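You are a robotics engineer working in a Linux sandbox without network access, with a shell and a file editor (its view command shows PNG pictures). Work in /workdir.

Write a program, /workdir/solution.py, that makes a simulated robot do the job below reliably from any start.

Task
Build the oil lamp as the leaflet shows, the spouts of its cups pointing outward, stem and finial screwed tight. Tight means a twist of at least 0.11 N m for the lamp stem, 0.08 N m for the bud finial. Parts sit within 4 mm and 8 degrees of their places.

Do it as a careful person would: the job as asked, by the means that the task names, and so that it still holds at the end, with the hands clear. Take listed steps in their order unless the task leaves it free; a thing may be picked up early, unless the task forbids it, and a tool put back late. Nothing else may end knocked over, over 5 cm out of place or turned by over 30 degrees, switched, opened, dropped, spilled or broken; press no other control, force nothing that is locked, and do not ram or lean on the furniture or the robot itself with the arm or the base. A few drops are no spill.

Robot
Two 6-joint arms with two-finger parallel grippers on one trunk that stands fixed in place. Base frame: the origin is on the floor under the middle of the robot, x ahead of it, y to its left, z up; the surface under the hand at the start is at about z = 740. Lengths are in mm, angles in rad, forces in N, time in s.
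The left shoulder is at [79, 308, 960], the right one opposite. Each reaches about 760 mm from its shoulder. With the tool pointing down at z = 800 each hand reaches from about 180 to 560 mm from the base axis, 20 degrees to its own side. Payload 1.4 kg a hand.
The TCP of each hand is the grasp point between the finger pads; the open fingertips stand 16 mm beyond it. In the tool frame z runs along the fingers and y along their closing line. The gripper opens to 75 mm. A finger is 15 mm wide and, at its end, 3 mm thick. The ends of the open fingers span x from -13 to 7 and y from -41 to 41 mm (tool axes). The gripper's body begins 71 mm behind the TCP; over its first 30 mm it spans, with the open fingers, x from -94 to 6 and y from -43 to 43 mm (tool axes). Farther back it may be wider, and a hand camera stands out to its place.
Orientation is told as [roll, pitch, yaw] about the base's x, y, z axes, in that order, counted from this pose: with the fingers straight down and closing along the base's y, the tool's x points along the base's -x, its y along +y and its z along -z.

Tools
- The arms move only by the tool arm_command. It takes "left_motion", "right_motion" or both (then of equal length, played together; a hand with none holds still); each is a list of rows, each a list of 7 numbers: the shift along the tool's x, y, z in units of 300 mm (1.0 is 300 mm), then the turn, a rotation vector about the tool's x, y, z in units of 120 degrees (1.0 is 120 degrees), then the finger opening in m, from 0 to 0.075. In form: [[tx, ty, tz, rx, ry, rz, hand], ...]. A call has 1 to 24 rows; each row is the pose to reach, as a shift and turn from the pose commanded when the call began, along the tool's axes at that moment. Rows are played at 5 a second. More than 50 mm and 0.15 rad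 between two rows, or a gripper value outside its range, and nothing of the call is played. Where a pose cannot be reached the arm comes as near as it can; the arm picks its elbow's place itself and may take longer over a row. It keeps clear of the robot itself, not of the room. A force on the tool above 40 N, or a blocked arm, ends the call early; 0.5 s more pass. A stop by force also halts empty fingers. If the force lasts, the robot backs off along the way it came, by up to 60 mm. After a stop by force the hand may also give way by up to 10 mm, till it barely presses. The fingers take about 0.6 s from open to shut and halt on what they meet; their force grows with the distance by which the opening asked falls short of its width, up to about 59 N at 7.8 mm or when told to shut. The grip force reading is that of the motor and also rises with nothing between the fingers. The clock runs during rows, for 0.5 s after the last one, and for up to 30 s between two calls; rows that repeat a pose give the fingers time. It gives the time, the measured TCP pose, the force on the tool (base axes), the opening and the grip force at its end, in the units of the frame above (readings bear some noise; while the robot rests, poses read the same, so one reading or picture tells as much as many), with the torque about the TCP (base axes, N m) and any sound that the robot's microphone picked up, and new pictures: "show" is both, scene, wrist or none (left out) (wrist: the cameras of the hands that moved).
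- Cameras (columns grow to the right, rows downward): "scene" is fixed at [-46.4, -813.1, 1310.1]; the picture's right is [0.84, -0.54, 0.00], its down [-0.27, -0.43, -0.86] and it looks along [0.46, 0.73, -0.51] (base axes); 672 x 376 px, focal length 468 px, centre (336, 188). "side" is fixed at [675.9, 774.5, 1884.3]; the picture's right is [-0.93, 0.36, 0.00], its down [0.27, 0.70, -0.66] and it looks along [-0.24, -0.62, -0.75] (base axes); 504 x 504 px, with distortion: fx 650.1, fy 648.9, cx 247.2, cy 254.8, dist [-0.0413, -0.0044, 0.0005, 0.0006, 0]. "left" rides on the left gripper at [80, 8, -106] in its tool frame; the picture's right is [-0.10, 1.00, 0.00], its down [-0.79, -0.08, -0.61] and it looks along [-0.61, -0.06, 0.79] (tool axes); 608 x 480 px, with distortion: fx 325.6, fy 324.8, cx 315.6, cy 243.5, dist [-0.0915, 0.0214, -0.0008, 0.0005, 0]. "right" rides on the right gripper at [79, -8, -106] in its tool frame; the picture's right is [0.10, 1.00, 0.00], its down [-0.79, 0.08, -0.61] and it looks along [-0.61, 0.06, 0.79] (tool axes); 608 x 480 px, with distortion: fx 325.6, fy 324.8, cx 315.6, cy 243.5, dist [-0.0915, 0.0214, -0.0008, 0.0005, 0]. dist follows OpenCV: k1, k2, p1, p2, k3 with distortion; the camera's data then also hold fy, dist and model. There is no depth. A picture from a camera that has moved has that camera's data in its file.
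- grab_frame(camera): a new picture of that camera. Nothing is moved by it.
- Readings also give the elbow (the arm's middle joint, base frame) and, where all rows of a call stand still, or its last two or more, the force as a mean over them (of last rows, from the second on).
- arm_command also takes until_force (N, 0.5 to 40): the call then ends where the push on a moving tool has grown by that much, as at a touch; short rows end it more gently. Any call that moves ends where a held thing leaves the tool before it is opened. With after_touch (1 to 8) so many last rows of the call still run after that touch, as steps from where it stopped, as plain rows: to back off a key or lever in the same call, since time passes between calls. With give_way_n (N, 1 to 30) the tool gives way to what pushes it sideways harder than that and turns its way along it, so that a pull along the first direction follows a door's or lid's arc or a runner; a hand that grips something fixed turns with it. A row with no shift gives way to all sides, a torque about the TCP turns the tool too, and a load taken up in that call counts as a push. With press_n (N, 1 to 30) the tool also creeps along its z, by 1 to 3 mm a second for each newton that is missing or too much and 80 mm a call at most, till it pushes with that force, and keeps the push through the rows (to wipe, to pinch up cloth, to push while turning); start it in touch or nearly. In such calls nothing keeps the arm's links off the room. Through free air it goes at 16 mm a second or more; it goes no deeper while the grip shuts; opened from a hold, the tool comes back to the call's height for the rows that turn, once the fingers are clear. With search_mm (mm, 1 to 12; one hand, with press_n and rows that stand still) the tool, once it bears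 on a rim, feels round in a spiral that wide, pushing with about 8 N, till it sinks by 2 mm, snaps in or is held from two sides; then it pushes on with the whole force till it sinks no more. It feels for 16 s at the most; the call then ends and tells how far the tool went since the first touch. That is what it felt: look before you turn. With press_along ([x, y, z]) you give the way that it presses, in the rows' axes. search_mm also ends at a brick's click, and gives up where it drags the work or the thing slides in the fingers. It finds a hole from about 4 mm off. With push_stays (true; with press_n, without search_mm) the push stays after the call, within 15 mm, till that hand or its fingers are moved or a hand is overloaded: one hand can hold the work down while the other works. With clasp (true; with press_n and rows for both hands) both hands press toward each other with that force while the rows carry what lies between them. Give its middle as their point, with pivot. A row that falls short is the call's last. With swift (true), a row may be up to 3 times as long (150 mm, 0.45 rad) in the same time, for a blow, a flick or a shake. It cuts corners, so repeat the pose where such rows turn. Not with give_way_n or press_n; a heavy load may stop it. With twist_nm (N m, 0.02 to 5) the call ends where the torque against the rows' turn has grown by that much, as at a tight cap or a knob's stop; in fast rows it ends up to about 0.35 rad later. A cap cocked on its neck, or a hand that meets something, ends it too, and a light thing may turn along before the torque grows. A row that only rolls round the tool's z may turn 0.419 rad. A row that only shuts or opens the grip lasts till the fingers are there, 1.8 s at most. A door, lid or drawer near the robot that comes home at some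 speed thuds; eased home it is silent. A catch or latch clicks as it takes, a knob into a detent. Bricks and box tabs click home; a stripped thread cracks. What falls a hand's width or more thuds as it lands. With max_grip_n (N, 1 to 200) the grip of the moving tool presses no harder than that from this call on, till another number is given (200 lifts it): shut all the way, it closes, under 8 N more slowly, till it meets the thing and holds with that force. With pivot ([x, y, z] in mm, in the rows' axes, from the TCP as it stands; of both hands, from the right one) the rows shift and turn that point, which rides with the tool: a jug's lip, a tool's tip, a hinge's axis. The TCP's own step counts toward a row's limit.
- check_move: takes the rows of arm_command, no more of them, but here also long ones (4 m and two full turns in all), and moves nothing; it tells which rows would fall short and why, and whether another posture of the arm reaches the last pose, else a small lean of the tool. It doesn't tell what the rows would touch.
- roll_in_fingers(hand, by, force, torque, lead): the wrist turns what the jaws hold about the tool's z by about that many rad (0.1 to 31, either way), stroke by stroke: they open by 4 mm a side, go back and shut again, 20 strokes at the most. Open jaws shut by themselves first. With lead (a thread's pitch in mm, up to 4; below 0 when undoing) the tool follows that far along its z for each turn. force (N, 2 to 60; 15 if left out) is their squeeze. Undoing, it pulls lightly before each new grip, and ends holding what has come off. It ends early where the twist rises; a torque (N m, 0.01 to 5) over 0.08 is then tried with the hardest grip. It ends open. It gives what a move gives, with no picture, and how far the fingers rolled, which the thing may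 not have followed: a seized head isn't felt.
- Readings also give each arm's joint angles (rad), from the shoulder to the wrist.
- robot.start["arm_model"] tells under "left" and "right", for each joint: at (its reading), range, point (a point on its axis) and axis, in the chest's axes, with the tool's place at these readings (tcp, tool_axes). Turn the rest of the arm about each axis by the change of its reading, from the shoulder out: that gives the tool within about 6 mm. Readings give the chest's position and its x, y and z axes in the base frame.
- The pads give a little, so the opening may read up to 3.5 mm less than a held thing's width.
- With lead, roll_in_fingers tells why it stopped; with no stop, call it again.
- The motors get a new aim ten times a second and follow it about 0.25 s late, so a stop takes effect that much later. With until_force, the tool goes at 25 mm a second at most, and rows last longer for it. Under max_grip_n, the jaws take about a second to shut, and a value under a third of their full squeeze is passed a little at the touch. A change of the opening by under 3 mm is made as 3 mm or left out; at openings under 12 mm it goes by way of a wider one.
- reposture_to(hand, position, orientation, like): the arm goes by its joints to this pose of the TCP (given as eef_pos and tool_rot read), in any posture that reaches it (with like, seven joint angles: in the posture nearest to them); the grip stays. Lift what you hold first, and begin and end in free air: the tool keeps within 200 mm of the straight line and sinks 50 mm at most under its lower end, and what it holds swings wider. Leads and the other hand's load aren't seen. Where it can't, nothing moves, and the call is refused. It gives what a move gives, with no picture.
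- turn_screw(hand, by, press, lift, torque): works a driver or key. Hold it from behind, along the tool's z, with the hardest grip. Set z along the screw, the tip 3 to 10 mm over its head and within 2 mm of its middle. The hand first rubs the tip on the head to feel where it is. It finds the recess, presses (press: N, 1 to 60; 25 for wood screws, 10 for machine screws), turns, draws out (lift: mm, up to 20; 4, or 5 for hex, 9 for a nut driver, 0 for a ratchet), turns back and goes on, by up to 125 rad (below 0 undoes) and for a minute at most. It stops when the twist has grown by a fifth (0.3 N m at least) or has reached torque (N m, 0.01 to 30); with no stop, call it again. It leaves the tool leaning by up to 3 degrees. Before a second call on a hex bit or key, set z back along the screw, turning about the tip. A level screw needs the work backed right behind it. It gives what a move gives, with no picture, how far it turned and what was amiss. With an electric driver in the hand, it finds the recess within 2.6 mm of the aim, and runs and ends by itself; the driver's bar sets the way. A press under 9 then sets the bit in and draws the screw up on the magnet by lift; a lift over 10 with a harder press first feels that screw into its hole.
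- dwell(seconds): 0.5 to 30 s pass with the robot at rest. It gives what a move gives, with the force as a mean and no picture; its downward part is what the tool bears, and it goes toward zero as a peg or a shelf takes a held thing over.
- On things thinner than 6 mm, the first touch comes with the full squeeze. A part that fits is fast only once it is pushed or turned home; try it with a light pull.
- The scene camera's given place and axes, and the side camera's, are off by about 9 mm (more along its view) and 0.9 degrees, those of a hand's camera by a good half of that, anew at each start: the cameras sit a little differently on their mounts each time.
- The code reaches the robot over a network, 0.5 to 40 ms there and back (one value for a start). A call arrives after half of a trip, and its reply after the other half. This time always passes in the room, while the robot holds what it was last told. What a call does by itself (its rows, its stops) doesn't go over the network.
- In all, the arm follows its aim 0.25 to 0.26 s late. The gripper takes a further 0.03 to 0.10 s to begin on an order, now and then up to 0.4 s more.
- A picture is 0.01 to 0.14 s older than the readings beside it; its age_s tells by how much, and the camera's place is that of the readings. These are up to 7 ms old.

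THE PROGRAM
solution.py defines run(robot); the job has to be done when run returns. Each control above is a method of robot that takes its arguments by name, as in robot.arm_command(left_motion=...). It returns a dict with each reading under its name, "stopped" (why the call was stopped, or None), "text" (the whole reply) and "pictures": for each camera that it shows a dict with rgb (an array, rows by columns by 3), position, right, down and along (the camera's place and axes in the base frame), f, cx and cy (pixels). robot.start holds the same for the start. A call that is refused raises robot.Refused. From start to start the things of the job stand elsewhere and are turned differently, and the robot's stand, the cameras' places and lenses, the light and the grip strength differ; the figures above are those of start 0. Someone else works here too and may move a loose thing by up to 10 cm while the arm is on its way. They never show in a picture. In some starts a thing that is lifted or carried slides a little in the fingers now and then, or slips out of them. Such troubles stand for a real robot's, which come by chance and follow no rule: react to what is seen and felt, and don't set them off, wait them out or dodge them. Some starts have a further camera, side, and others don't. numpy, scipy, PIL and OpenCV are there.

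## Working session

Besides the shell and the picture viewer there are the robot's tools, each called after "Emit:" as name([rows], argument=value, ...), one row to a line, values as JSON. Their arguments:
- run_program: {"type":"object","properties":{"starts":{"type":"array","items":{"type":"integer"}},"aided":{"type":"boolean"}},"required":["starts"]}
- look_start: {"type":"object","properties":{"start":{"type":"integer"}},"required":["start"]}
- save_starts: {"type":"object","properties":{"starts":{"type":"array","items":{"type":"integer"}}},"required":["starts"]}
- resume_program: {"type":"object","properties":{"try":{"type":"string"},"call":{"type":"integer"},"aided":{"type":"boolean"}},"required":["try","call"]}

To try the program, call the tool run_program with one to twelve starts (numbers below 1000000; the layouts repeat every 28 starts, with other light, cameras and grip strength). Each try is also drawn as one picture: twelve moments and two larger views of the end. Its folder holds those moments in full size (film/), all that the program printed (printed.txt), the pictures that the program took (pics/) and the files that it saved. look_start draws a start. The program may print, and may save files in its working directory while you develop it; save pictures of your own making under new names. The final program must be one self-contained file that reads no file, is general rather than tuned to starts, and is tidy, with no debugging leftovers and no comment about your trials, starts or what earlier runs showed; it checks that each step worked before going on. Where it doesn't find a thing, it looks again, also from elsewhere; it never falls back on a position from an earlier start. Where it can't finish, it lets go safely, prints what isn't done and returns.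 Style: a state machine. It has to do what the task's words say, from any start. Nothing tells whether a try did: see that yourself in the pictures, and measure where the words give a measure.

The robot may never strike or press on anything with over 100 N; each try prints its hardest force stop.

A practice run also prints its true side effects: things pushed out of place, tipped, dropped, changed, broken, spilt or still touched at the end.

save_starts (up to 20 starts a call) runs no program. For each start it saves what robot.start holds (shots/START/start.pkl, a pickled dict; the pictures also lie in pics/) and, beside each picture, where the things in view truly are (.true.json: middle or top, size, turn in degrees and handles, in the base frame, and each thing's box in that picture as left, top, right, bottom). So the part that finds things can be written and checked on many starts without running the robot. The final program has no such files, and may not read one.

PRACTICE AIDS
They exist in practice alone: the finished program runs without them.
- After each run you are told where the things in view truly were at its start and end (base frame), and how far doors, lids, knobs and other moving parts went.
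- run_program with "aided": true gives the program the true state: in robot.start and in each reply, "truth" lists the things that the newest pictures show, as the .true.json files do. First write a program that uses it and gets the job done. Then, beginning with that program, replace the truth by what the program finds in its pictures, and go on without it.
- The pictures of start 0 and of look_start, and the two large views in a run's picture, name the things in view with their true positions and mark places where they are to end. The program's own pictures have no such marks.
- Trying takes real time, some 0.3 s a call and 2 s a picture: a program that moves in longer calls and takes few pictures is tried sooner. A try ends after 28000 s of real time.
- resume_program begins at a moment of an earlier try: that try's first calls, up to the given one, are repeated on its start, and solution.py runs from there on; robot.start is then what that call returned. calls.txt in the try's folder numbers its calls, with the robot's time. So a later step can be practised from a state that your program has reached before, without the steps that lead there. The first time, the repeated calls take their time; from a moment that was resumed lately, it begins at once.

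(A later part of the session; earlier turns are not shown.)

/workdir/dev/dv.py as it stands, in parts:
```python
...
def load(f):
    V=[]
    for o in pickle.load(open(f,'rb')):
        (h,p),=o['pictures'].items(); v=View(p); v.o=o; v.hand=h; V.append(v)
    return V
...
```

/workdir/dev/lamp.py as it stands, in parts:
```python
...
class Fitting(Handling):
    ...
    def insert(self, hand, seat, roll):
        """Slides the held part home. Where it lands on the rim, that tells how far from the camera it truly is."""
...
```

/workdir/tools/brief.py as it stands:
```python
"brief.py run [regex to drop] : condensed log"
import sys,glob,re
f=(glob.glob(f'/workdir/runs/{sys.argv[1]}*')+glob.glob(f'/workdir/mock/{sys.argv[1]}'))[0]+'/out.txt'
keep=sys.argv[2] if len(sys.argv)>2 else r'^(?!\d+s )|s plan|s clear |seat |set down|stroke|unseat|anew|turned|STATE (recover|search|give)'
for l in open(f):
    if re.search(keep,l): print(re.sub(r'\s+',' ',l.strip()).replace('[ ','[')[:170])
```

View /workdir/tmp/a.png

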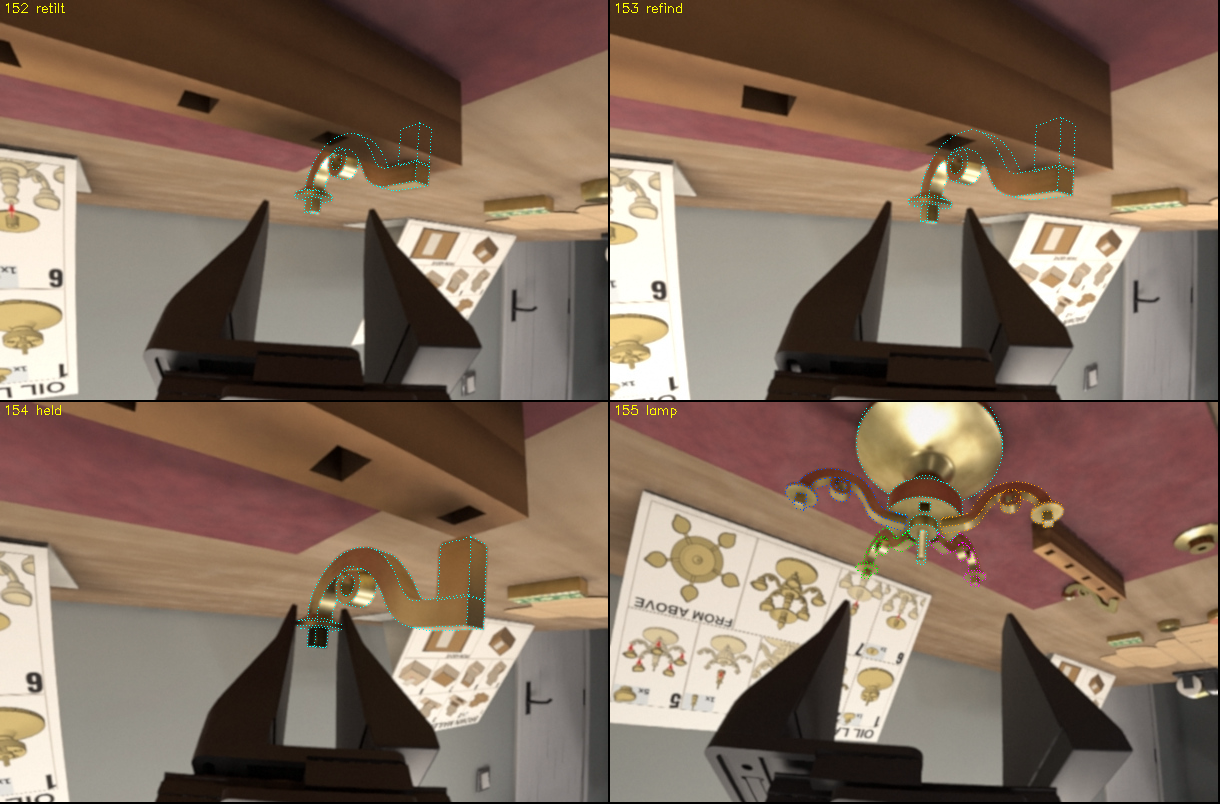

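```bash
cd /workdir; cat src/40_hand*
```

```text
# ---------------------------------------------------------------------------------------------
# One arm: kinematics, calibration and moves
# ---------------------------------------------------------------------------------------------

OPEN = 75.0
CAMERA_SEAT = np.array([79.45, 7.75, -105.45])
STIFFNESS = np.repeat([60e3, 10e3], 3)
ERROR_SPREAD = np.r_[np.array([0.6, 0.8, 0.8, 3, 2, 3]) * DEG, 5, 5, 7, [0.5 * DEG] * 3,
                     np.array([0.05, 0.1, 0.3, 0.3]) * DEG, 2, 2, 2]
ELBOW_PACE = 0.1
LAGS = np.array([[-7, -21, -13, -10, -8, -9], [6, 14, 7, 8, 8, 9]]) / 1000
FINE = np.array([np.inf, np.inf, np.inf, 0.0013, 0.0015, 0.008])


class Kinematics:
    """Forward and closed-form inverse kinematics of the six moving joints."""

    def __init__(self, model, chest):
        moving = np.flatnonzero(np.diff(model["range"])[:, 0] > 0)
        self.at, self.range = np.array(model["at"])[moving], np.array(model["range"])[moving]
        self.points, self.axes = np.array(model["point"])[moving] + chest, unit(np.array(model["axis"])[moving])
        self.home = frame(Rotation.from_matrix(np.transpose(model["tool_axes"])).as_matrix(), model["tcp"] + chest)
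        along = np.linalg.lstsq(np.c_[self.axes[4], -self.axes[5]], self.points[5] - self.points[4], rcond=None)[0]
        wrist = self.points[4] + along[0] * self.axes[4]
        self.wrist = apply(inv(self.home), wrist)
        self.offset = norm((self.points[1] - self.points[0])[:2])
        self.links = norm(np.diff(np.r_[self.points[1:4], [wrist]], axis=0))
        at_home = self.angles(self.home)[0]
        self.sense = np.sign(np.diag(wrap(self.angles(self.forward(self.at + 0.02 * np.eye(6)))[0] - at_home)))
        self.zero = self.at - self.sense * at_home

    def chain(self, joints):
        """How each link has moved from home."""
        moves = [np.eye(4)]
        for point, axis, angle in zip(self.points, self.axes, np.moveaxis(joints - self.at, -1, 0)):
            moves.append(moves[-1] @ turn(np.multiply.outer(angle, axis), point))
        return moves[1:]

    def forward(self, joints):
        return self.chain(joints)[-1] @ self.home

    def jacobian(self, joints):
        """Small step of the tool, in its own frame, for each joint's turn."""
        return step_of(inv(self.forward(joints)) @ self.forward(joints + 1e-5 * np.eye(6))).T / 1e-5

    def weight(self, joints):
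        """Rough torque of gravity on each joint, in N m."""
        moves = self.chain(joints)
        middles = [self.points[0], self.points[1:3].mean(0), self.points[2:4].mean(0), self.points[4], self.points[5],
                   apply(self.home, [-40, 0, -95])]
        masses = [0, 1.5, 1.0, 0.45, 0.4, 0.7]
        return np.stack([sum(np.cross(apply(moves[k], middles[k]) - apply(moves[j], self.points[j]),
                                      -9.81e-3 * masses[k] * Z) * (moves[j][..., :3, :3] @ self.axes[j])
                             for k in range(j, 6)).sum(-1) for j in range(6)], -1)

    def angles(self, tool):
        upper, fore, short = self.links
        wrist = apply(tool, self.wrist) - [*self.points[0, :2], self.points[1, 2]]
        azimuth = heading(wrist)
        out, side = toward(azimuth), toward(azimuth + np.pi / 2)
        pitch = np.arctan2(tool[..., 2, 2], (tool[..., :3, 2] * out).sum(-1))
        far = norm(wrist[..., :2]) - self.offset - short * np.cos(pitch)
        high = wrist[..., 2] - short * np.sin(pitch)
        span = np.hypot(far, high)
        elbow = np.arccos(np.clip((span ** 2 - upper ** 2 - fore ** 2) / (2 * upper * fore), -1, 1))
        shoulder = np.arctan2(high, far) + np.arctan2(fore * np.sin(elbow), upper + fore * np.cos(elbow))
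        top = np.multiply.outer(np.cos(pitch), Z) - np.sin(pitch)[..., None] * out
        roll = np.arctan2((top * tool[..., :3, 1]).sum(-1), -(top * tool[..., :3, 0]).sum(-1))
        swing = np.arcsin(np.clip((tool[..., :3, 2] * side).sum(-1), -1, 1))
        return np.stack([azimuth, shoulder, elbow, wrap(shoulder - elbow - pitch), swing, roll], -1), upper + fore - span

    def inverse(self, tool):
        """Joints for a tool pose, and how far they stay from their limits (below 0: out of reach)."""
        angles, slack = self.angles(tool)
        joints = self.zero + self.sense * angles
        room = np.minimum(joints - self.range[:, 0], self.range[:, 1] - joints).min(-1)
        return joints, np.minimum(room, slack / 100)


class Interrupted(Exception):
    """A step did not go as planned."""


class OutOfReach(Interrupted):
    """An arm could not get to a pose."""


class Resisted(Interrupted):
    """A turn has met the twist at which it was to stop."""


class Hand:
    """An arm with its gripper and camera. Poses are true ones, as far as the calibration knows."""

    def __init__(self, robot, name):
        self.robot, self.name = robot, name
        self.kinematics = Kinematics(robot.start["arm_model"][name], np.array(robot.start["chest position"]))
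        self.shoulder = self.kinematics.points[0] * [1, 1, 0]
        self.take(robot.start)
        tool, camera = self.kinematics.forward(self.joints), View(robot.start["pictures"][name]).given
        self.given_mount = frame((inv(tool) @ camera)[:3, :3], CAMERA_SEAT * [1, np.sign(self.shoulder[1]), 1])
        self.camera_bias = camera @ inv(tool @ self.given_mount)
        self.middle = self.kinematics.inverse(shift(self.shoulder + [330, 0, 930]) @ DOWN)[0]
        self.errors, self.trim = np.zeros(len(ERROR_SPREAD)), np.zeros(3)
        self.lags = LAGS.copy()
        self.taps = np.full((2, 6), 0.019)
        self.aim = self.joints
        self.synced = self.calibrated = False
        self.asked = OPEN
        self.partner = self.part = self.held = self.width = self.match = None

    # Calibration. The errors are the joints' zeros (6), the camera's seat (6), the sag of joints 2 to 5 (4),
    # and how far the TCP is from its reading in the middle of the working range (3).

    def deviation(self, joints, errors=None):
        errors = self.errors if errors is None else errors
        return errors[:6] + np.r_[0, errors[12:16], 0] * self.kinematics.weight(joints)

    def mount(self, errors=None):
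        return self.given_mount @ nudge((self.errors if errors is None else errors)[6:12])

    def trim_for(self, errors):
        read, bent = self.kinematics.forward(self.middle + np.outer([0, 1], errors[:6]))[:, :3, 3]
        return read - bent + errors[16:]

    def tool_at(self, joints, errors=None):
        trim = self.trim if errors is None else self.trim_for(errors)
        return shift(trim) @ self.kinematics.forward(joints + self.deviation(joints, errors))

    def joints_for(self, tool):
        joints, room = self.kinematics.inverse(shift(-self.trim) @ tool)
        joints = joints - self.deviation(joints)
        limits = self.kinematics.range
        return joints, np.minimum(room, np.minimum(joints - limits[:, 0], limits[:, 1] - joints).min(-1))

    def strain(self, tools):
        """Cost of tool poses near the joints' limits or the robot's stand; infinite beyond them."""
        room = self.joints_for(tools)[1]
        balls = apply(tools, [[0, 0, 0], [-20, 0, -45], [-44, 0, -90], [-44, 0, -166], [-44, 0, -230], [87, 0, -116]])
        over = np.stack([balls[..., 0], abs(balls[..., 1]), balls[..., 2]], -1) - [174, 435, 880]
        stand = norm(np.maximum(over, 0)) + np.minimum(over.max(-1), 0)
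        shoulder = np.hypot(norm((balls - self.shoulder)[..., :2]), np.maximum(balls[..., 2] - 993, 0)) - 70
        other_arm = norm((balls - self.shoulder * [1, -1, 1])[..., :2]) - 110
        gap = (np.min([stand, shoulder, other_arm], 0) - [7, 35, 50, 24, 5, -8]).min(-1)
        cost = np.maximum(1 - room / 0.25, 0) ** 2 + 2 * np.maximum(1 - gap / 35, 0) ** 2
        return np.where((room > 0.03) & (gap > 0), cost, np.inf)

    # Readings

    def reading(self, what):
        return self.reply[f"{self.name}_{what}"]

    def take(self, reply):
        self.reply = reply
        axes = Rotation.from_euler("xyz", self.reading("tool_rot")).as_matrix()
        self.joints = self.kinematics.inverse(frame(axes, self.reading("eef_pos")) @ DOWN)[0]

    @property
    def tool(self):
        return self.tool_at(self.joints)

    def look(self):
        """A picture. As it is older than its readings, it counts only once the arm has come to rest."""
        for _ in range(6):
            time.sleep(0.15)
            before, view = self.tool, View(self.robot.grab_frame(camera=self.name)["pictures"][self.name])
            self.joints = self.kinematics.inverse(inv(self.camera_bias) @ view.given @ inv(self.given_mount))[0]
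            if norm(step_of(inv(before) @ self.tool) * np.repeat([1, 200], 3)) < 1:
                break
            note("    moving", None, [], step_of(inv(before) @ self.tool))  #DEV
        view.hand, view.joints, view.opening, view.last_row = self, self.joints, self.reading("opening"), 345
        self.locate(view)
        return view

    def locate(self, view):
        view.tool = self.tool_at(view.joints)
        view.pose = view.tool @ self.mount()
        view.blockers = [(finger_shape(view.opening), view.tool)]

    # Moves

    def command(self, steps, **options):
        """Plays small steps (n x 6) from the commanded pose, which a stop or a shortfall resets for both arms."""
        rows = np.c_[steps / np.repeat([300, 120 * DEG], 3), np.full(len(steps), self.asked / 1000)]
        self.take(self.robot.arm_command(**{self.name + "_motion": rows.tolist()}, **options))
        short = [key for key in self.reply if "out of reach" in key]
        if self.reply["stopped"] or short:
            for hand in (self, self.partner):
                hand.take(self.reply)
                hand.aim, hand.synced = hand.joints, False
            if not self.reply["stopped"]:
                return OutOfReach(short[0])
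            resisted = "twist_nm" in options and any(word in self.reply["stopped"] for word in ("twist", "torque"))
            return (Resisted if resisted else Interrupted)(self.reply["stopped"])

    def sync(self):
        """Makes the commanded pose known again, which needs free air. Till then the measured pose stands for it."""
        if not self.synced:
            self.aim, pose = self.joints, self.kinematics.forward(self.joints)
            with contextlib.suppress(self.robot.Refused):
                self.take(self.robot.reposture_to(
                    hand=self.name, position=pose[:3, 3].tolist(),
                    orientation=Rotation.from_matrix((pose @ DOWN)[:3, :3]).as_euler("xyz").tolist(),
                    like=list(self.reading("joint angles"))))
                self.synced = True

    def play(self, aims, hold=1, **options):
        """Leads the motors through these joint angles."""
        aims = np.r_[aims, np.tile(aims[-1], (hold, 1))]
        for first in range(0, len(aims), 24):
            part = aims[first:first + 24]
            steps = step_of(inv(self.kinematics.forward(self.aim)) @ self.kinematics.forward(part))
            trouble = self.command(steps, **options)
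            if trouble:
                raise trouble
            self.aim = part[-1]

    def bearing(self, joints):
        """The aim at which the motors would hold these joint angles under the held part, were there no friction."""
        if not self.part:
            return joints
        middle = apply(self.held, self.part.kind.shape.centre)
        heights = apply(self.kinematics.forward(joints + 1e-5 * np.eye(7, 6)), middle)[:, 2]
        return joints + self.part.kind.weight * (heights[:6] - heights[6]) / 1e-5 / STIFFNESS

    def follow(self, path, pace=40.0, hold=1, **options):
        """Runs along joint angles, with the aim ahead of each joint by what its friction takes."""
        path = np.r_[[self.joints], path]
        lead, aims = self.aim - self.bearing(self.joints), [self.aim]
        for before, after in zip(path, path[1:]):
            lead = np.clip(lead + 4 * (after - before), *self.lags)
            goal = np.clip(self.bearing(after) + lead, *(self.kinematics.range + [0.01, -0.01]).T)
            between = np.linspace(aims[-1], goal, 9)
            poses = self.kinematics.forward(between)
            steps = step_of(inv(poses[:-1]) @ poses[1:])
            count = max(8 * norm(steps[:, :3]).max() / pace, 8 * norm(steps[:, 3:]).max() / 0.14,
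                        abs(goal - aims[-1])[2] / ELBOW_PACE)
            aims += list(np.linspace(aims[-1], goal, int(count) + 2)[1:])
        self.play(np.array(aims[1:]), hold, **options)
        with open("moves.pkl", "ab") as f: __import__("pickle").dump((self.name, path, np.array(aims), self.joints, hold, self.part and self.part.kind.name), f)  #DEV
        return lead

    def line(self, tool, pace=15.0, hold=1, touching=False):
        """Moves the tool straight to a pose; in free air it learns how far the joints lag."""
        start, before = self.tool, self.joints
        step = step_of(inv(start) @ tool)
        count = int(max(norm(step[:3]) / pace, norm(step[3:]) / 0.12)) + 1
        joints, room = self.joints_for(start @ nudge(np.linspace(0, 1, count + 1)[1:, None] * step))
        if room.min() < -0.005:
            raise OutOfReach("out of reach")
        lead = self.follow(joints, 45.0, hold)
        if not touching:
            learnt = (self.lags == lead) & (abs(self.joints - before) > 0.008)
            self.lags += 0.4 * learnt * np.clip(self.aim - self.bearing(self.joints) - lead, -0.008, 0.008)

    def creep(self, step):
        """Turns the sticky wrist joints by a small step, with short taps whose strength it learns."""
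        goal = self.joints + step
        for _ in range(9):
            before = self.joints
            off = (goal - before).clip(-0.05, 0.05) * (abs(goal - before) > FINE)
            if not off.any():
                break
            aim = np.r_[self.aim[:3], (self.bearing(before) + self.lags.mean(0))[3:]] + off
            way = (off > 0).astype(int), range(6)
            self.play(np.array([aim + np.sign(off) * (self.taps[way] + abs(off).clip(max=0.008)), aim]), 0)
            share = np.divide(self.joints - before, off, out=np.ones(6), where=off != 0)
            stuck = (share < 0.3) & (self.taps[way] > 0.027) & (np.sign(off) * (self.lags - LAGS).mean(0) < 0.024)
            self.lags += 0.004 * np.sign(off) * stuck
            self.taps[way] = np.clip(self.taps[way] + 0.0015 * (share < 0.3) - 0.002 * (share > 1.7), 0.006, 0.035)
            note("    tap", None, [], off[3:] * 1000, (self.joints - before)[3:] * 1000, self.taps[way][3:] * 1000)  #DEV

    def relax(self):
        """Stops pushing: aims each joint at the middle of the play that its friction gives it."""
        self.play((self.bearing(self.joints) + self.lags.mean(0))[None], 0)

    def grip(self, opening, **options):
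        self.asked = float(np.clip(opening, 0, OPEN))
        self.command(np.zeros((2, 6)), **options)
        return self.reading("opening")


def calibrate(hands, sightings, fingers, places):
    """Fits the hands' errors and the base's places (x, y, turn) to what the cameras saw.

    A sighting is (hand, place's index, joints, base in the camera's frame, whitening matrix);
    fingers holds (hand, tool in the camera's frame, whitening matrix).
    """
    count = len(hands) * len(ERROR_SPREAD)
    seen = [[np.array(column) for column in zip(*(s[1:] for s in sightings if s[0] is hand))] for hand in hands]

    def misfit(values):
        errors, spots = values[:count].reshape(len(hands), -1) * ERROR_SPREAD, values[count:].reshape(-1, 3)
        bases = standing(spots)
        parts = [values[:count], (spots - np.reshape(places, (-1, 3))).ravel() * 0.01]
        for hand, error, data in zip(hands, errors, seen):
            parts += [white @ step_of(inv(local) @ inv(hand.mount(error))) for who, local, white in fingers if who is hand]
            if data:
                index, joints, local, white = data
                off = step_of(inv(local) @ inv(hand.tool_at(joints, error) @ hand.mount(error)) @ bases[index])
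                off = (white @ off[..., None])[..., 0]
                parts.append((off / (1 + (norm(off)[:, None] / 5) ** 2) ** 0.25).ravel())
        return np.concatenate(parts)

    start = np.r_[np.ravel([hand.errors / ERROR_SPREAD for hand in hands]), np.ravel(places)]
    values = least_squares(misfit, start, x_scale="jac", max_nfev=8).x
    for hand, errors in zip(hands, values[:count].reshape(len(hands), -1) * ERROR_SPREAD):
        hand.errors, hand.trim = errors, hand.trim_for(errors)
    return list(values[count:].reshape(-1, 3))


def whitening(information, slack):
    """Matrix that scales a fit's error to unit size, allowing for slack (modes) besides the picture's noise."""
    covariance = np.linalg.inv(information + 1e-6 * np.eye(6)) * 4 + slack @ slack.T
    return np.linalg.cholesky(np.linalg.inv(covariance)).T
```

```bash
cd /workdir; grep -n "left the tool" runs/049_start215/calls.txt | cut -c1-300; grep -B4 "left the tool" runs/049_start215/calls.txt | cut -c1-260 | head -20; python tools/brief.py 049_start215 '^(?!\d+s )' | head -30
```

```text
lay_down: stopped in row 5 (right hand): the held thing left the tool; the commanded pose is now the measured one
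the arm has fallen
plan: no hand can take the arm as it lies
plan: no hand can take the arm as it lies
plan: no hand can take the arm as it lies
plan: no hand can take the arm as it lies
plan: no hand can take the arm as it lies
Not done: 1 x arm not fitted; 1 x collar not fitted; 1 x stem not fitted; 5 x cup not fitted; 1 x dish not fitted; 1 x finial not fitted
REAL 563.465713262558 RSS 274
```

```bash
cd /workdir; cat src/30_vision*; cat dev/ex.py | head -60
```

```text
# ---------------------------------------------------------------------------------------------
# Matching meshes to pictures
# ---------------------------------------------------------------------------------------------

Fit = namedtuple("Fit", "pose score information count")
Materials = namedtuple("Materials", "felt white metal hidden")


class View:
    """A picture with its camera model and the camera's pose."""

    def __init__(self, picture, pose=None):
        self.rgb = picture["rgb"]
        self.size = np.array(self.rgb.shape[1::-1])
        self.focal = np.array([picture["f"], picture.get("fy", picture["f"])])
        self.middle = np.array([picture["cx"], picture["cy"]]) - 0.5
        self.dist = np.array(picture.get("dist", np.zeros(5)), float)
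        axes = Rotation.from_matrix(np.c_[picture["right"], picture["down"], picture["along"]])
        self.given = frame(axes.as_matrix(), picture["position"])
        self.pose = self.given if pose is None else pose
        self.blockers = []
        self.last_row = self.size[1]

    def tints(self):
        """How red, how yellow and how light each pixel is."""
        soft = cv2.GaussianBlur(self.rgb.astype(np.float32), (0, 0), 0.7)
        return *(np.log((soft[..., k] + 10) / (soft[..., k + 1] + 10)) for k in (0, 1)), soft[..., 1]

    @functools.lru_cache(3)
    def features(self):
        """The channels in which edges are sought."""
        _, yellow, light = self.tints()
        yellow = np.minimum(yellow + 0.5 * np.clip((light - 205) / 30, 0, 1), 0.5)
        return np.dstack([cv2.GaussianBlur(16 * np.sqrt(self.rgb.astype(np.float32) + 8), (0, 0), 0.7), 130 * yellow])

    def pixels(self, local):
        """Pixels of points given in the camera's frame."""
        depth = np.maximum(local[..., 2], 1)
        x, y = local[..., 0] / depth, local[..., 1] / depth
        k1, k2, p1, p2, k3 = self.dist
        r = np.minimum(x * x + y * y, 4)
        gain = 1 + r * (k1 + r * (k2 + r * k3))
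        return np.stack([x * gain + 2 * p1 * x * y + p2 * (r + 2 * x * x),
                         y * gain + 2 * p2 * x * y + p1 * (r + 2 * y * y)], -1) * self.focal + self.middle

    def project(self, points):
        return self.pixels(apply(inv(self.pose), points))

    def inside(self, pixels, margin=4):
        return (pixels > margin).all(-1) & (pixels < [self.size[0] - 1 - margin, self.last_row - 1 - margin]).all(-1)

    def on_plane(self, pixels, z):
        """Where the rays through these pixels meet a level plane."""
        matrix = np.r_[np.c_[np.diag(self.focal), self.middle], [Z]]
        flat = cv2.undistortPoints(np.array(pixels, float).reshape(-1, 1, 2), matrix, self.dist)[:, 0]
        rays = np.c_[flat, np.ones(len(flat))] @ self.pose[:3, :3].T
        return self.pose[:3, 3] + rays * (z - self.pose[2, 3]) / np.minimum(rays[:, 2:], -0.02)

    def silhouette(self, shapes):
        """Mask of the pixels that these (shape, pose) cover."""
        mask = np.zeros(self.rgb.shape[:2], np.uint8)
        for shape, pose in shapes:
            local = apply(inv(self.pose) @ pose, shape.points)
            facing = shape.normals @ apply(inv(pose), self.pose[:3, 3]) > shape.levels
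            faces = shape.faces[facing & (local[shape.faces, 2] > 20).all(1)]
            for corners in np.round(4 * self.pixels(local)).clip(-1e5, 1e5).astype(np.int32)[faces]:
                cv2.fillConvexPoly(mask, corners, 1, shift=2)
        return mask > 0

    def materials(self):
        red, yellow, light = self.tints()
        felt = (red > 0.27) & (yellow < 0.1) & (light > 35)
        yellow -= np.median(yellow[felt]) + 0.02 if felt.sum() > 5000 else 0
        hidden = grown(self.silhouette(self.blockers), 4)
        hidden[self.last_row:] = True
        white = (light > 150) & (yellow < 0.13) & (red < 0.13)
        brass = ((yellow > 0.33) | (yellow - red > 0.15) & (yellow > 0.2)) & (light > 40)
        mirrored = (yellow > 0.17) & (red > 0.42) | (light > 190) & (red < 0.1)
        metal = grown(grown(brass | mirrored, 2), -2)
        return Materials(*(mask & ~hidden for mask in (felt, white, metal)), hidden)

    def ground_of(self, mask, z, stride=3):
        """Points on a level plane that the mask's pixels show."""
        pixels = np.argwhere(mask[::stride, ::stride])[:, ::-1] * stride
        return self.on_plane(pixels, z) if len(pixels) else np.zeros((0, 3))

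    def sample(self, mask, points):
        """The mask's values where these points show; False outside the picture."""
        pixels = self.project(points)
        columns, rows = np.round(pixels.clip(0, self.size - 1)).astype(int).T
        return mask[rows, columns] & self.inside(pixels)


def grown(mask, pixels):
    disc = cv2.getStructuringElement(cv2.MORPH_ELLIPSE, (2 * abs(pixels) + 1,) * 2)
    return (cv2.dilate if pixels > 0 else cv2.erode)(mask.astype(np.uint8), disc) > 0


def blobs(mask, least):
    """The mask's connected pieces of at least so many pixels, the largest first."""
    _, labels, stats, _ = cv2.connectedComponentsWithStats(mask.astype(np.uint8))
    return [labels == k + 1 for k in np.argsort(-stats[1:, 4]) if stats[k + 1, 4] >= least]


class Contour:
    """The edges that a view should show of a shape, or of a rigid group of (shape, pose), and those it does show."""

    def __init__(self, view, body, pose, others=(), spacing=3):
        self.view, self.local = view, inv(view.pose) @ pose
        members = [(body, np.eye(4))] if isinstance(body, Shape) else body
        eye = inv(self.local)[:3, 3]
        outlines = [(place, *shape.outline(apply(inv(place), eye), spacing / view.focal[0])) for shape, place in members]
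        points = np.concatenate([apply(place, points) for place, points, _, _ in outlines])
        along = np.concatenate([along @ place[:3, :3].T for place, _, along, _ in outlines])
        outward = np.concatenate([outward @ place[:3, :3].T for place, _, _, outward in outlines])
        seen = apply(self.local, points)
        keep = (seen[:, 2] > 20) & view.inside(view.pixels(seen))
        for shape, place in [*members, *((other, inv(pose) @ place) for other, place in [*view.blockers, *others])]:
            back = inv(place)
            keep[keep] = ~shape.hides(apply(back, eye), apply(back, points[keep]))
        if len(members) == 1: self.src = (members[0][0].src[0][keep], members[0][0].src[1][keep])  #DEV
        self.points, self.seen = points[keep], seen[keep]
        self.pixels = view.pixels(self.seen)
        self.normals = unit(self.motion(along[keep])) @ [[0, -1], [1, 0]]
        side = (self.motion(outward[keep]) * self.normals).sum(1)
        self.normals[side < 0] *= -1
        self.rim = (side != 0) & members[0][0].brass

    def __len__(self):
        return len(self.points)

    def motion(self, directions):
        return (self.view.pixels(self.seen + 0.01 * directions @ self.local[:3, :3].T) - self.pixels) / 0.01

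    def jacobian(self):
        """Pixels across the edge for each unit of a small step of the shape."""
        slide = np.stack([(self.motion(axis) * self.normals).sum(1) for axis in (X, Y, Z)], 1)
        return np.c_[slide, np.cross(self.points, slide)]

    def edges(self, reach):
        """Offsets and weights of the picture's edges across the contour; brass ending counts most."""
        offsets = np.arange(-reach - 0.5, reach + 0.75, 0.5)
        grid = self.pixels[:, None] + offsets[:, None] * self.normals[:, None]
        sideways = (self.normals @ [[0, 1], [-1, 0]])[:, None]
        values = sum(cv2.remap(self.view.features(), (grid + k * sideways).astype(np.float32), None,
                               cv2.INTER_LINEAR, borderMode=cv2.BORDER_REPLICATE) for k in (-1.2, 0, 1.2)) / 3
        slope = values[:, 2:] - values[:, :-2]
        fading = np.maximum(-slope[..., 3], 0) * self.rim[:, None]
        strength = np.hypot(norm(slope[..., :3]), fading)
        a, b, c, fading = strength[:, :-2], strength[:, 1:-1], strength[:, 2:], fading[:, 1:-1]
        peak = (b > a) & (b >= c)
        offsets = offsets[2:-2] + 0.25 * peak * (a - c) / np.minimum(a - 2 * b + c, -1e-6)
        plain = np.where(self.rim[:, None], 0.6, 1)
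        weights = peak * b * b / (b * b + 100) * (plain + (1 - plain) * fading ** 2 / (fading ** 2 + 64))
        best = np.argsort(-weights, 1)[:, :max(4, int(0.8 * reach))]
        return np.take_along_axis(offsets, best, 1), np.take_along_axis(weights, best, 1)


def nearest_edges(offsets, weights, guess, blur):
    """Expected offset of each contour point, and how far it can be trusted."""
    likely = weights * np.exp(-0.5 * ((offsets - guess[:, None]) / blur) ** 2)
    total = likely.sum(1)
    trust = total / (total + 0.15) * np.minimum(2 * likely.max(1) + 0.2, 1)
    return (likely * offsets).sum(1) / (total + 1e-9), 0.3 * trust / blur ** 2


def agreement(offsets, weights, guess=0, blur=0.8):
    return (weights * np.exp(-0.5 * ((offsets - np.reshape(guess, (-1, 1))) / blur) ** 2)).max(1)


def search(contour, modes):
    """Best mix of the modes for a contour, by a swarm that narrows step by step."""
    effect = contour.jacobian() @ modes
    reach = float(np.clip(np.ceil(2.5 * norm(effect).max()), 5, 45))
    offsets, weights = (part.astype(np.float32) for part in contour.edges(reach))
    grid = np.arange(-reach, reach + 0.1, 0.25, dtype=np.float32)
    rows = np.arange(len(effect), dtype=np.int32) * len(grid)
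    size = modes.shape[1]
    shake = np.linalg.cholesky(np.linalg.inv(effect.T @ effect / len(effect) + 4 * np.eye(size)))
    swarm = RNG.normal(size=(min(3000, 40 * 3 ** size), size))
    for blur, keep, children in ((2.0, 80, 10), (1.4, 50, 10), (1.0, 25, 14), (0.8, 8, 25), (0.7, 1, 0)):
        table = functools.reduce(np.maximum, (weight[:, None] * np.exp(-0.5 * ((offset[:, None] - grid) / blur) ** 2)
                                              for offset, weight in zip(offsets.T, weights.T)))
        table[:, [0, -1]] = 0
        for spread in (0.5, 0.35):
            moved = swarm.astype(np.float32) @ effect.T.astype(np.float32)
            cells = np.clip((moved + reach) * 4 + 0.5, 0, len(grid) - 1).astype(np.int32) + rows
            merit = table.ravel()[cells].mean(1) - 0.004 * (swarm ** 2).sum(1)
            swarm = swarm[np.argsort(-merit)[:keep]]
            jitter = RNG.normal(size=(len(swarm) * children, size)) @ shake.T * blur * spread
            swarm = np.concatenate([swarm, np.repeat(swarm, children, 0) + jitter])
    return swarm[0]


def fit(view, body, guess, modes, others=(), searches=1):
    """Pose of a body near a guess, where modes (see freedom) tell how far off the guess may be."""
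    mix = np.zeros(modes.shape[1])
    for attempt in range(searches):
        contour = Contour(view, body, guess @ nudge(modes @ mix), others, 4)
        if len(contour) >= 10:
            mix += search(contour, modes / 2 ** attempt) / 2 ** attempt
    for blur in (1.2, 0.9, 0.7):
        contour = Contour(view, body, guess @ nudge(modes @ mix), others)
        if len(contour) < 10:
            return Fit(guess, 0.0, np.zeros((6, 6)), 0)
        offsets, weights = contour.edges(4)
        jacobian = contour.jacobian()
        effect, change = jacobian @ modes, np.zeros(len(mix))
        for _ in range(6):
            wanted, trust = nearest_edges(offsets, weights, effect @ change, blur)
            change = np.linalg.solve((effect.T * trust) @ effect + np.eye(len(mix)), effect.T @ (trust * wanted) - mix)
        mix += change
    score = agreement(offsets, weights, effect @ change).mean()
    return Fit(guess @ nudge(modes @ mix), score, (jacobian.T * trust) @ jacobian, len(contour))


def overlay(view, points, spacing, poses, evidence, blob):
    """Slides the outline of points, in each pose, to where it covers the most evidence round a blob.

    Gives the poses, moved level, and the evidence that each covers.
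    """
    middles = apply(poses, points.mean(0))
    cell = 1.25 * spacing * view.focal[0] / apply(inv(view.pose), middles[0])[2]
    spreads = [np.round((view.project(apply(pose, points)) - centre) / cell).clip(-200, 200).astype(np.int16)
               for pose, centre in zip(poses, view.project(middles))]
    reach = int(max(abs(spread).max() for spread in spreads))
    field = np.pad(cv2.resize(evidence, None, fx=1 / cell, fy=1 / cell, interpolation=cv2.INTER_AREA), reach + 2)
    left, top, width, height = (np.array(cv2.boundingRect(blob.astype(np.uint8))) / cell).astype(int)
    field = field[top:top + height + 2 * reach + 5, left:left + width + 2 * reach + 5]
    moved, merits = [], []
    for pose, middle, spread in zip(poses, middles, spreads):
        outline = np.zeros((2 * reach + 1,) * 2, np.float32)
        outline[spread[:, 1] + reach, spread[:, 0] + reach] = 1
        _, merit, _, place = cv2.minMaxLoc(cv2.matchTemplate(field, outline, cv2.TM_CCORR))
        moved.append(shift(view.on_plane((np.add(place, [left, top]) - 1.5) * cell, middle[2])[0] - middle) @ pose)
        merits.append(merit * cell ** 2)
    return np.array(moved), np.array(merits)

"helpers for aided experiments"
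from dv import *
def P(p,yaw=0,tilt=0,az=None):
    az=yaw if az is None else az
    return shift(p)@turn(-tilt*DEG*toward(np.array((az+90)*DEG)))@spin(yaw*DEG)@DOWN
def tr(o,name): return [t for t in o.get('truth') or [] if name in t['name']]
def aim_at(h,target,dist,yaw,tilt,az=None):
    R=P([0,0,0],yaw,tilt,az); c=R@h.mount()
    return shift(np.array(target)-c[:3,3]-dist*unit(c[:3,2]-0.25*c[:3,1]))@R
def goto(h,M,hold=2):
    q,r=h.joints_for(M)
    if r<0.0: raise Interrupted(f'unreachable {M[:3,3]}')
    h.sync(); h.follow(q[None],hold=hold)
def finger_fit(h,v):
    b=v.blockers; v.blockers=[]
    f=fit(v,b[0][0],v.tool,freedom([4,4,6],.6*DEG,h.mount()),searches=2); v.blockers=b
    return (h,inv(v.pose)@f.pose,whitening(f.information,freedom(.3,.2*DEG))),f.score
def base_pose(p): return shift(p[0],p[1],BOARD)@spin(p[2])
def fmt(M): s=step_of(M); return f'{s[:3]} {s[3:]/DEG}'
def quick_cal(h,place,n=10):
    S=[];F=[];places=[np.array(place,float)]; c=np.array([*place[:2],800]); az=heading(c-h.shoulder)/DEG; rng=np.random.default_rng(0); k=0
    while len(S)<n and k<300:
        k+=1; M=aim_at(h,c,rng.uniform(230,300),az+rng.uniform(-100,100),rng.uniform(-8,25),az+rng.uniform(-60,60))
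        if h.joints_for(M)[1]<0.05 or M[2,3]<895: continue
        goto(h,M); v=h.look()
        if len(F)<3:
            f,sc=finger_fit(h,v); F.append(f); print('finger',sc,fmt(inv(h.given_mount)@inv(f[1])))
            places=calibrate([h],S,F,places); h.locate(v)
        g=base_pose(places[0]); w=1 if len(S)>2 else 3
        f=fit(v,BASE,g,freedom(4*w,1*DEG*w,shift(0,0,50)),searches=2); print('base',f.score,f.count,fmt(inv(g)@f.pose))
        if f.score>0.4:
            S.append((h,0,v.joints,inv(v.pose)@f.pose,whitening(f.information,freedom(.5,.15*DEG,inv(f.pose)@v.tool))))
            t=time.time(); places=calibrate([h],S,F,places)
    print('errors',h.errors[:6]/DEG,h.errors[6:9],h.errors[9:]/DEG,places,time.time()-t)
    return places[0]
def setup(robot,cal,start=27):
    now=robot.start; robot.start=pickle.load(open(f'/workdir/shots/{start}/start.pkl','rb'))
    h=Hand(robot,'left'); h.other=Hand(robot,'right'); robot.start=now; h.reply=h.other.reply=now
    h.errors,p,_,_=pickle.load(open(cal,'rb')); h.aim=h.joints
    h.asked=h.reading('opening') if h.reading('gripper_force')<8 else 0
    return h,p
LOG=[]
def keep(v,tag,**kw):
    LOG.append(dict(tag=tag,pic=dict(rgb=v.rgb,f=v.focal[0],fy=v.focal[1],cx=v.middle[0]+.5,cy=v.middle[1]+.5,dist=v.dist,right=v.given[:3,0],down=v.given[:3,1],along=v.given[:3,2],position=v.given[:3,3]),pose=v.pose,tool=v.tool,opening=v.opening,**kw))
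    pickle.dump(LOG,open('views.pkl','wb'))
def views(f):
    V=[]
    for d in pickle.load(open(f,'rb')):
        v=View(d['pic'],d['pose']); v.tool=d['tool']; v.opening=d['opening']; v.last_row=345; v.blockers=[(finger_shape(v.opening),v.tool)]; v.d=d; V.append(v)
    return V
def settle(h,M,n=4,tol=0.7):
    for i in range(n):
        e=step_of(inv(M)@h.tool); print('   settle',e[:3],e[3:]/DEG)
        if norm(e[:3])<tol and norm(e[3:])<0.012: break
        if i==n-1: break
        d=h.joints_for(M)[0]-h.joints; off=h.aim-h.joints
        lead=np.where(abs(d)>0.003,np.where(off*np.sign(d)>0.8*h.DRAG,off,np.sign(d)*h.DRAG*0.9),off-d)
        h.play((h.joints+d+lead)[None],1)
def show(o,h,tag=''): print(tag,{k:v for k,v in o.items() if k not in('text','pictures','truth') and not k.startswith(('left','right','chest'))},'tool',h.tool[:3,3],'F',o['left_contact_force'],o['left_moment'],'open',o['left_opening'],o['left_gripper_force'])
class Rig:
```

```bash
cd /workdir; sed -n '60,120p' dev/ex.py; cat src/15_dev.py; cat tmp/occ.py | head -40; python - <<'E'
import sys; sys.path.insert(0,'dev')
import pickle, numpy as np
np.set_printoptions(precision=1,suppress=True)
L=[]
with open('runs/049_start215/moves.pkl','rb') as f:
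    while True:
        try: L.append(pickle.load(f))
        except EOFError: break
print(len(L))
for i,m in enumerate(L):
    if m[5]=='arm': print(i,m[0],len(m[1]),len(m[2]),end=' | ')
E
```

```text
class Rig:
    def __init__(s,h,B,shape,H,name,seat):
        s.h,s.B,s.shape,s.H,s.name,s.seat=h,B,shape,H,name,seat; s.extra=[]
    def see(s,tag=None,hs=.4):
        h=s.h; v=h.look(); o=[(sh,s.B@M) for sh,M in s.extra]
        f=fit(v,BASE,s.B,freedom(2,[.3*DEG,.3*DEG,1.5*DEG],shift(0,0,70)),[(s.shape,v.tool@s.H)]+o); s.B=f.pose
        g=fit(v,s.shape,v.tool@s.H,freedom(hs,1*DEG),[(BASE,s.B)]+o); s.H=inv(v.tool)@g.pose
        e=step_of(inv(s.B@s.seat)@g.pose)
        if tag: keep(v,tag,items=[(s.name,g.pose),('BASE',s.B)]); print(f'  {tag} sc {f.score:.2f} {g.score:.2f} rel',e[:3],e[3:]/DEG,'H',s.H[:3,3],'B',s.B[:3,3],round(heading(s.B[:3,0])/DEG,1))
        return e
    def goal(s,d,yaw=0): return s.B@s.seat@shift(d)@spin(yaw*DEG)@inv(s.H)
def tipjac(h,tip):
    q=h.joints; T0=h.tool; J=h.kinematics.jacobian(q+h.deviation(q)); w=T0[:3,:3]@J[3:]; v=T0[:3,:3]@J[:3]+np.cross(w.T,tip-T0[:3,3]).T
    return v,w
BREAK=np.array([.007,.026,.016,.0125,.011,.0125])
def align(g,tip,depth,off=(0,0),tol=.45,yaw=True,n=8,say=True):
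    h=g.h; extra=np.zeros(6); last=None; log=[]
    rest=h.joints; h.play(rest[None],0)
    for i in range(n):
        g.see(); Pp=h.tool@g.H; S=g.B@g.seat; t=apply(Pp,tip); m=apply(S,np.add(tip,[*off,depth])); v,w=tipjac(h,t)
        ya=step_of(S@inv(Pp))[5] if yaw else 0
        x=np.linalg.solve(np.r_[v,w[2:]][:,[1,3,4,5]],np.r_[m-t,ya]); height=t[2]-m[2]
        err=(v[:,3:5]@x[1:3])[:2]; log.append(f'({err[0]:.1f},{err[1]:.1f},{ya/DEG:.1f},h{height:.1f})')
        if norm(err)<tol and abs(ya)<1*DEG or i==n-1: break
        d=np.r_[0,0,0,x[1:]]; d[abs(d)<[1,1,1,.0013,.0013,.008]]=0
        if last is not None:
            stuck=(last*d>0)&(abs(d)>.6*abs(last)); extra[stuck]+=.002; extra[last*d<0]=np.maximum(extra[last*d<0]-.001,-.003)
        last=d; q=h.joints; q[:3]=rest[:3]
        h.play(np.array([q+d+np.sign(d)*(BREAK+extra)]*2+[q+d]),0)
    if say: print('  align',*log)
    return height,v
def lower(g,height,v,by=3):
    h=g.h; a=h.aim.copy(); s=-np.sign(v[2,1]); q=h.joints
    aims=np.tile(a,(4,1)); aims[:,1]=q[1]+s*np.linspace(.015,.02+(height+by)/abs(v[2,1]),4)
    h.play(aims,1)
def body_room(M):
    W=apply(M,np.array([[0,0,0],[-20,0,-45],[-44,0,-90],[-44,0,-166],[-44,0,-230],[87,0,-116]])); r=np.array([7,35,50,24,5,-8])
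    d=np.stack([W[...,0]-174,W[...,2]-880],-1); box=norm(np.maximum(d,0))+np.minimum(d.max(-1),0)-r
    sh=np.hypot(norm(abs(W[...,:2])-[60,300]),np.maximum(W[...,2]-993,0))-r-70
    return np.minimum(box,sh).min(-1)
def notes(run):
    import glob
    f=open((glob.glob(f'/workdir/runs/{run}*')+glob.glob(f'/workdir/mock/{run}'))[0]+'/notes.pkl','rb'); out=[]
    def mk(d):
        v=View({**d['pic'],'rgb':cv2.imdecode(d['pic']['jpg'],1)},d['pose']); v.tool=d['tool']; v.joints=d['joints']; v.opening=d['opening']; v.last_row=345; v.blockers=[(finger_shape(v.opening),v.tool)]; v.d=d; return v
    while True:
        try: d=pickle.load(f)
        except EOFError: return out
        out.append(lambda d=d: mk(d))
def bench27(robot,cls):
    now=robot.start; robot.start=pickle.load(open('/workdir/shots/27/start.pkl','rb')); w=cls(robot); robot.start=now
    for h in w.hands: h.reply=now; h.aim=h.joints; h.asked=h.reading('opening') if h.reading('gripper_force')<8 else 0
    w.hands[0].errors,p,_,_=pickle.load(open('/workdir/tmp/cal27.pkl','rb')); w.away={w.hands[1]}; w.hands=w.hands[:1]
    b=w.bench; b.lamp=Part(BASES,base_pose(p)); b.board=shift(p[0]-10,p[1],749)@spin(p[2]); w.site=Site(p,p)
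    b.fitted=[Part(ARMS,shift(19.5,0,HUB_TOP)@turn(2*DEG*Y))]
    b.loose=[Part(ARMS,b.board@M) for M in RACK_SEATS[1:]]
    def put(k,x,y,az=0,lean=0): b.loose.append(Part(k,k.resting(spin(az*DEG)@turn(Y*lean*DEG),np.array([x-5,y-2,749.]))))
    put(COLLARS,239,289); put(STEMS,237,44,129.7,92.7); put(FINIALS,418,-39,30,90); put(DISHES,434,-201)
    for x,y,a in((328,-64,114),(386,-342,20),(240,-226,-63),(501,88,64),(246,-39,-84)): put(CUPS,x,y,a)
    b.clutter=np.array([[560+h*.45,y,740+h] for y in range(-250,250,10) for h in range(0,300,10)],float)
    return w
NOTES = []  #DEV
def note(tag, view, items, *values):  #DEV
    import pickle, time  #DEV
    np.set_printoptions(precision=2, suppress=True, linewidth=200)  #DEV
    def text(v):  #DEV
        if isinstance(v, np.ndarray) and v.shape == (6,): return f"{v[:3]}{v[3:] / DEG}".replace("  ", " ")  #DEV
        return f"{v:.2f}" if isinstance(v, (float, np.floating)) else str([int(x) for x in v]) if isinstance(v, list) and v and isinstance(v[0], np.integer) else str(v)  #DEV
    mark = ""  #DEV
    if view is not None:  #DEV
        mark = f"#{len(NOTES)}"; NOTES.append(0)  #DEV
        names = {id(v): k for k, v in globals().items() if isinstance(v, Shape)}  #DEV
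        pic = dict(jpg=cv2.imencode(".jpg", view.rgb, [cv2.IMWRITE_JPEG_QUALITY, 97, cv2.IMWRITE_JPEG_SAMPLING_FACTOR, cv2.IMWRITE_JPEG_SAMPLING_FACTOR_444])[1], f=view.focal[0], fy=view.focal[1], cx=view.middle[0] + .5, cy=view.middle[1] + .5, dist=view.dist, right=view.given[:3, 0], down=view.given[:3, 1], along=view.given[:3, 2], position=view.given[:3, 3])  #DEV
        with open("notes.pkl", "ab") as f: pickle.dump(dict(tag=tag, pic=pic, pose=view.pose, tool=view.tool, joints=view.joints, opening=view.opening, items=[(names.get(id(s)), M) for s, M in items]), f)  #DEV
    print(f"{time.process_time():.0f}s {tag}{mark}", *map(text, values))  #DEV
import sys,re,glob; sys.path.insert(0,'/workdir/dev')
from ex import *
import lamp, collections
R=collections.defaultdict(list)
for run in sys.argv[1:]:
  N=notes(run); L=open(glob.glob(f'/workdir/runs/{run}*')[0]+'/out.txt').read()
  for k in [int(k) for k in re.findall(r's lamp#(\d+)',L)]:
    v=N[k](); items=[(getattr(lamp,n),M) for n,M in v.d['items'] if n]; B=items[0][1]
    if len(items)!=6: continue
    for kind in LEAFLET_ORDER:
        mine=[M for s,M in items if s is kind.shape]
        for seat in kind.seats:
            S=B@seat; there=[M for M in mine if norm((M-S)[:3,3])<9]
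            oth=[(s,M) for s,M in items if not any(M is t for t in there)]
            f=fit(v,kind.shape,there[0] if there else S,freedom([.6,.6,1.2 if kind.round else .7],[.015,.025,.03]),oth,2)
            pts=apply(f.pose,kind.shape.skin); shown=v.sample(~v.materials.hidden,pts).mean(); metal=v.sample(v.materials.metal,pts).mean()/max(shown,.01)
            if f.count>40: R[kind.name,bool(there)].append((round(f.score,2),f.count,round(metal,2),run[-3:],k))
        if len(mine)<kind.count: break
for key in sorted(R):
    r=sorted(R[key]); print(key,len(r),'median',r[len(r)//2][0],'extreme',[tuple(map(lambda x:x if isinstance(x,str) else float(x),x)) for x in (r[:4] if key[1] else r[-5:])])
132
47 right 5 5 | 48 right 4 12 | 49 right 5 5 | 50 right 7 7 | 51 right 2 2 | 57 right 5 5 | 58 right 2 11 | 59 right 5 5 | 60 right 8 8 | 61 right 5 5 | 62 right 3 3 | 63 right 7 7 | 64 right 2 2 | 70 right 5 5 | 71 right 4 24 | 72 right 4 4 | 73 right 7 7 | 74 right 2 2 | 80 right 6 6 | 81 right 4 19 | 82 right 7 7 | 88 right 5 5 | 89 right 4 18 | 90 right 4 4 | 91 right 7 7 | 92 right 6 6 | 93 right 3 3 | 94 right 7 7 | 95 right 2 2 | 103 right 5 6 | 
```

```bash
cd /workdir; ls runs/049_start215; head -5 runs/049_start215/calls.txt | cut -c1-200; grep -n -i "stop" runs/049_start215/calls.txt | cut -c1-250 | head
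```

```text
calls.txt
film
film.png
moves.pkl
notes.pkl
out.txt
pics
printed.txt
solution.py
1 0.8 s reposture_to
2 5.1 s arm_command
3 5.8 s reposture_to
4 8.8 s arm_command
5 8.9 s grab_frame
```

```bash
cd /workdir; grep -E "^[0-9]+s (board|rack#|part#|explored|gone|site)" runs/049_start222/out.txt | head -60 | cut -c1-170
```

```text
20s board [526.71  0.56 749. ][0. 0. 0.1] [769.09 69.64 740. ][ 1.23 23.98 -5.81]
20s board [526.53  0.56 749. ][0. 0. 0.1] [768.93 69.76 740. ][ 1.23 23.98 -5.81]
20s rack#15 0.61 [-8.05 0.74 -3.14][-0.19 -0.79 0.78]
20s rack#16 0.58 [-8.85 1.53 -1.97][ 0.11 -0.42 0.45]
20s rack#17 0.57 [-7.5  1.21 -3.32][-0.38 -0.66 0.47]
21s rack#18 0.58 [-9.72 1.84 -0.92][ 0.62 -0.35 0.26]
21s rack#19 0.63 [-8.06 2.55 -2.59][ 0.56 -0.55 0.15]
21s part#20 collar 0.72 [469.09 182.93 755.55] 0.25 -179.61 1717.37
21s part#22 arm 0.00 [394.1  170.49 767.16] 10.00 90.00 167.31
21s explored#23 left 169.87 2959.70 40 [0, 0, 1, 5, 1, 1]
22s board [526.45  0.56 749. ][0. 0. 0.1] [768.84 69.76 740. ][ 1.23 23.98 -5.81]
22s part#24 dish 0.64 [ 514.71 -154.55  765.33] 0.56 179.63 4619.26
22s part#26 finial 0.49 [ 504.55 -257.4   759.14] 89.41 80.62 674.75
22s explored#27 left 1248.70 1962.00 47 [0, 0, 1, 5, 0, 0]
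23s board [526.45  0.56 749. ][0. 0. 0.1] [768.85 69.82 740. ][ 1.23 23.98 -5.81]
24s part#28 cup 0.62 [641.02 -96.78 763.12] 0.29 19.69 1415.36
24s explored#29 left 474.59 2020.26 57 [0, 0, 1, 4, 0, 0]
24s board [526.45  0.56 749. ][0. 0. 0.1] [768.85 69.82 740. ][ 1.23 23.98 -5.81]
27s part#30 cup 0.59 [ 416.93 -392.63  751.53] 1.56 22.45 1501.40
28s explored#31 right 164.56 1671.44 54 [0, 0, 1, 3, 0, 0]
28s board [526.45  0.56 749. ][0. 0. 0.1] [768.85 69.81 740. ][ 1.23 23.98 -5.81]
30s part#33 cup 0.49 [ 703.14 -190.53  755.82] 59.99 -93.46 1198.78
30s explored#34 right 373.68 851.37 33 [0, 0, 1, 2, 0, 0]
31s board [526.45  0.56 749. ][0. 0. 0.1] [768.83 69.66 740. ][ 1.23 23.98 -5.81]
34s part#36 cup 0.34 [ 493.82 -174.65  766.57] 88.19 -17.27 347.85
34s explored#37 right 180.65 680.15 27 [0, 0, 1, 2, 0, 0]
34s board [526.41  0.56 749. ][0. 0. 0.1] [768.82 70.  740. ][ 1.23 23.98 -5.81]
35s part#39 stem 0.33 [383.74 177.49 760.58] 92.40 147.41 603.92
36s part#41 cup 0.45 [380.03  41.05 762.75] 1.53 -123.68 526.15
36s explored#42 right 145.09 561.00 34 [0, 0, 1, 1, 0, 0]
37s board [526.34  0.56 749. ][0. 0. 0.1] [768.76 70.01 740. ][ 1.23 23.98 -5.81]
39s part#44 stem 0.51 [379.4  175.28 761.7 ] 93.51 150.32 1364.18
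39s explored#45 right 169.39 496.77 34 [0, 0, 0, 1, 0, 0]
40s board [526.33  0.56 749. ][0. 0. 0.1] [768.77 70.15 740. ][ 1.23 23.98 -5.81]
40s explored#46 left 75.91 266.66 26 [0, 0, 0, 1, 0, 0]
40s board [526.33  0.56 749. ][0. 0. 0.1] [768.76 70.12 740. ][ 1.23 23.98 -5.81]
40s explored#47 left 41.94 269.12 49 [0, 0, 0, 1, 0, 0]
41s board [526.33  0.56 749. ][0. 0. 0.1] [768.75 69.97 740. ][ 1.23 23.98 -5.81]
41s explored#48 left 50.76 202.36 38 [0, 0, 0, 1, 0, 0]
41s board [526.33  0.56 749. ][0. 0. 0.1] [768.67 69.18 740. ][ 1.23 23.98 -5.81]
45s part#50 cup 0.41 [506.09 239.53 772.32] 118.36 97.63 432.13
45s part#52 finial 0.16 [509.95 174.55 759.3 ] 85.04 80.03 117.34
45s explored#53 left 26.69 190.88 42 [0, 0, 0, 0, 0, 0]
45s site [528.22   0.56 749.  ] [436.24  50.39 749.  ] 5.89 2.66
153s part#261 cup 0.52 [506.38 338.24 763.65] 42.26 67.63 532.64
154s part#263 cup 0.55 [505.23 292.12 764.45] 42.39 103.46 359.02
156s part#265 cup 0.56 [506.24 250.82 763.38] 42.35 92.74 183.18
156s explored#266 left 1131.03 964.24 11 [0, 0, 0, 0, 0, 0]
170s part#279 cup 0.59 [505.89 331.11 764.14] 42.68 -89.66 230.27
172s part#281 cup 0.66 [505.22 271.81 764.68] 42.04 100.93 143.60
172s explored#282 left 1052.28 962.81 11 [0, 0, 0, 0, 0, 0]
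192s part#297 cup 0.40 [500.19 225.64 765.94] 42.38 -101.90 259.37
194s part#299 cup 0.42 [499.11 298.56 767.91] 41.13 101.17 302.79
195s part#301 cup 0.55 [500.83 169.58 765.51] 40.80 -78.55 136.07
195s explored#302 left 1066.16 482.46 3 [0, 0, 0, 0, 0, 0]
```

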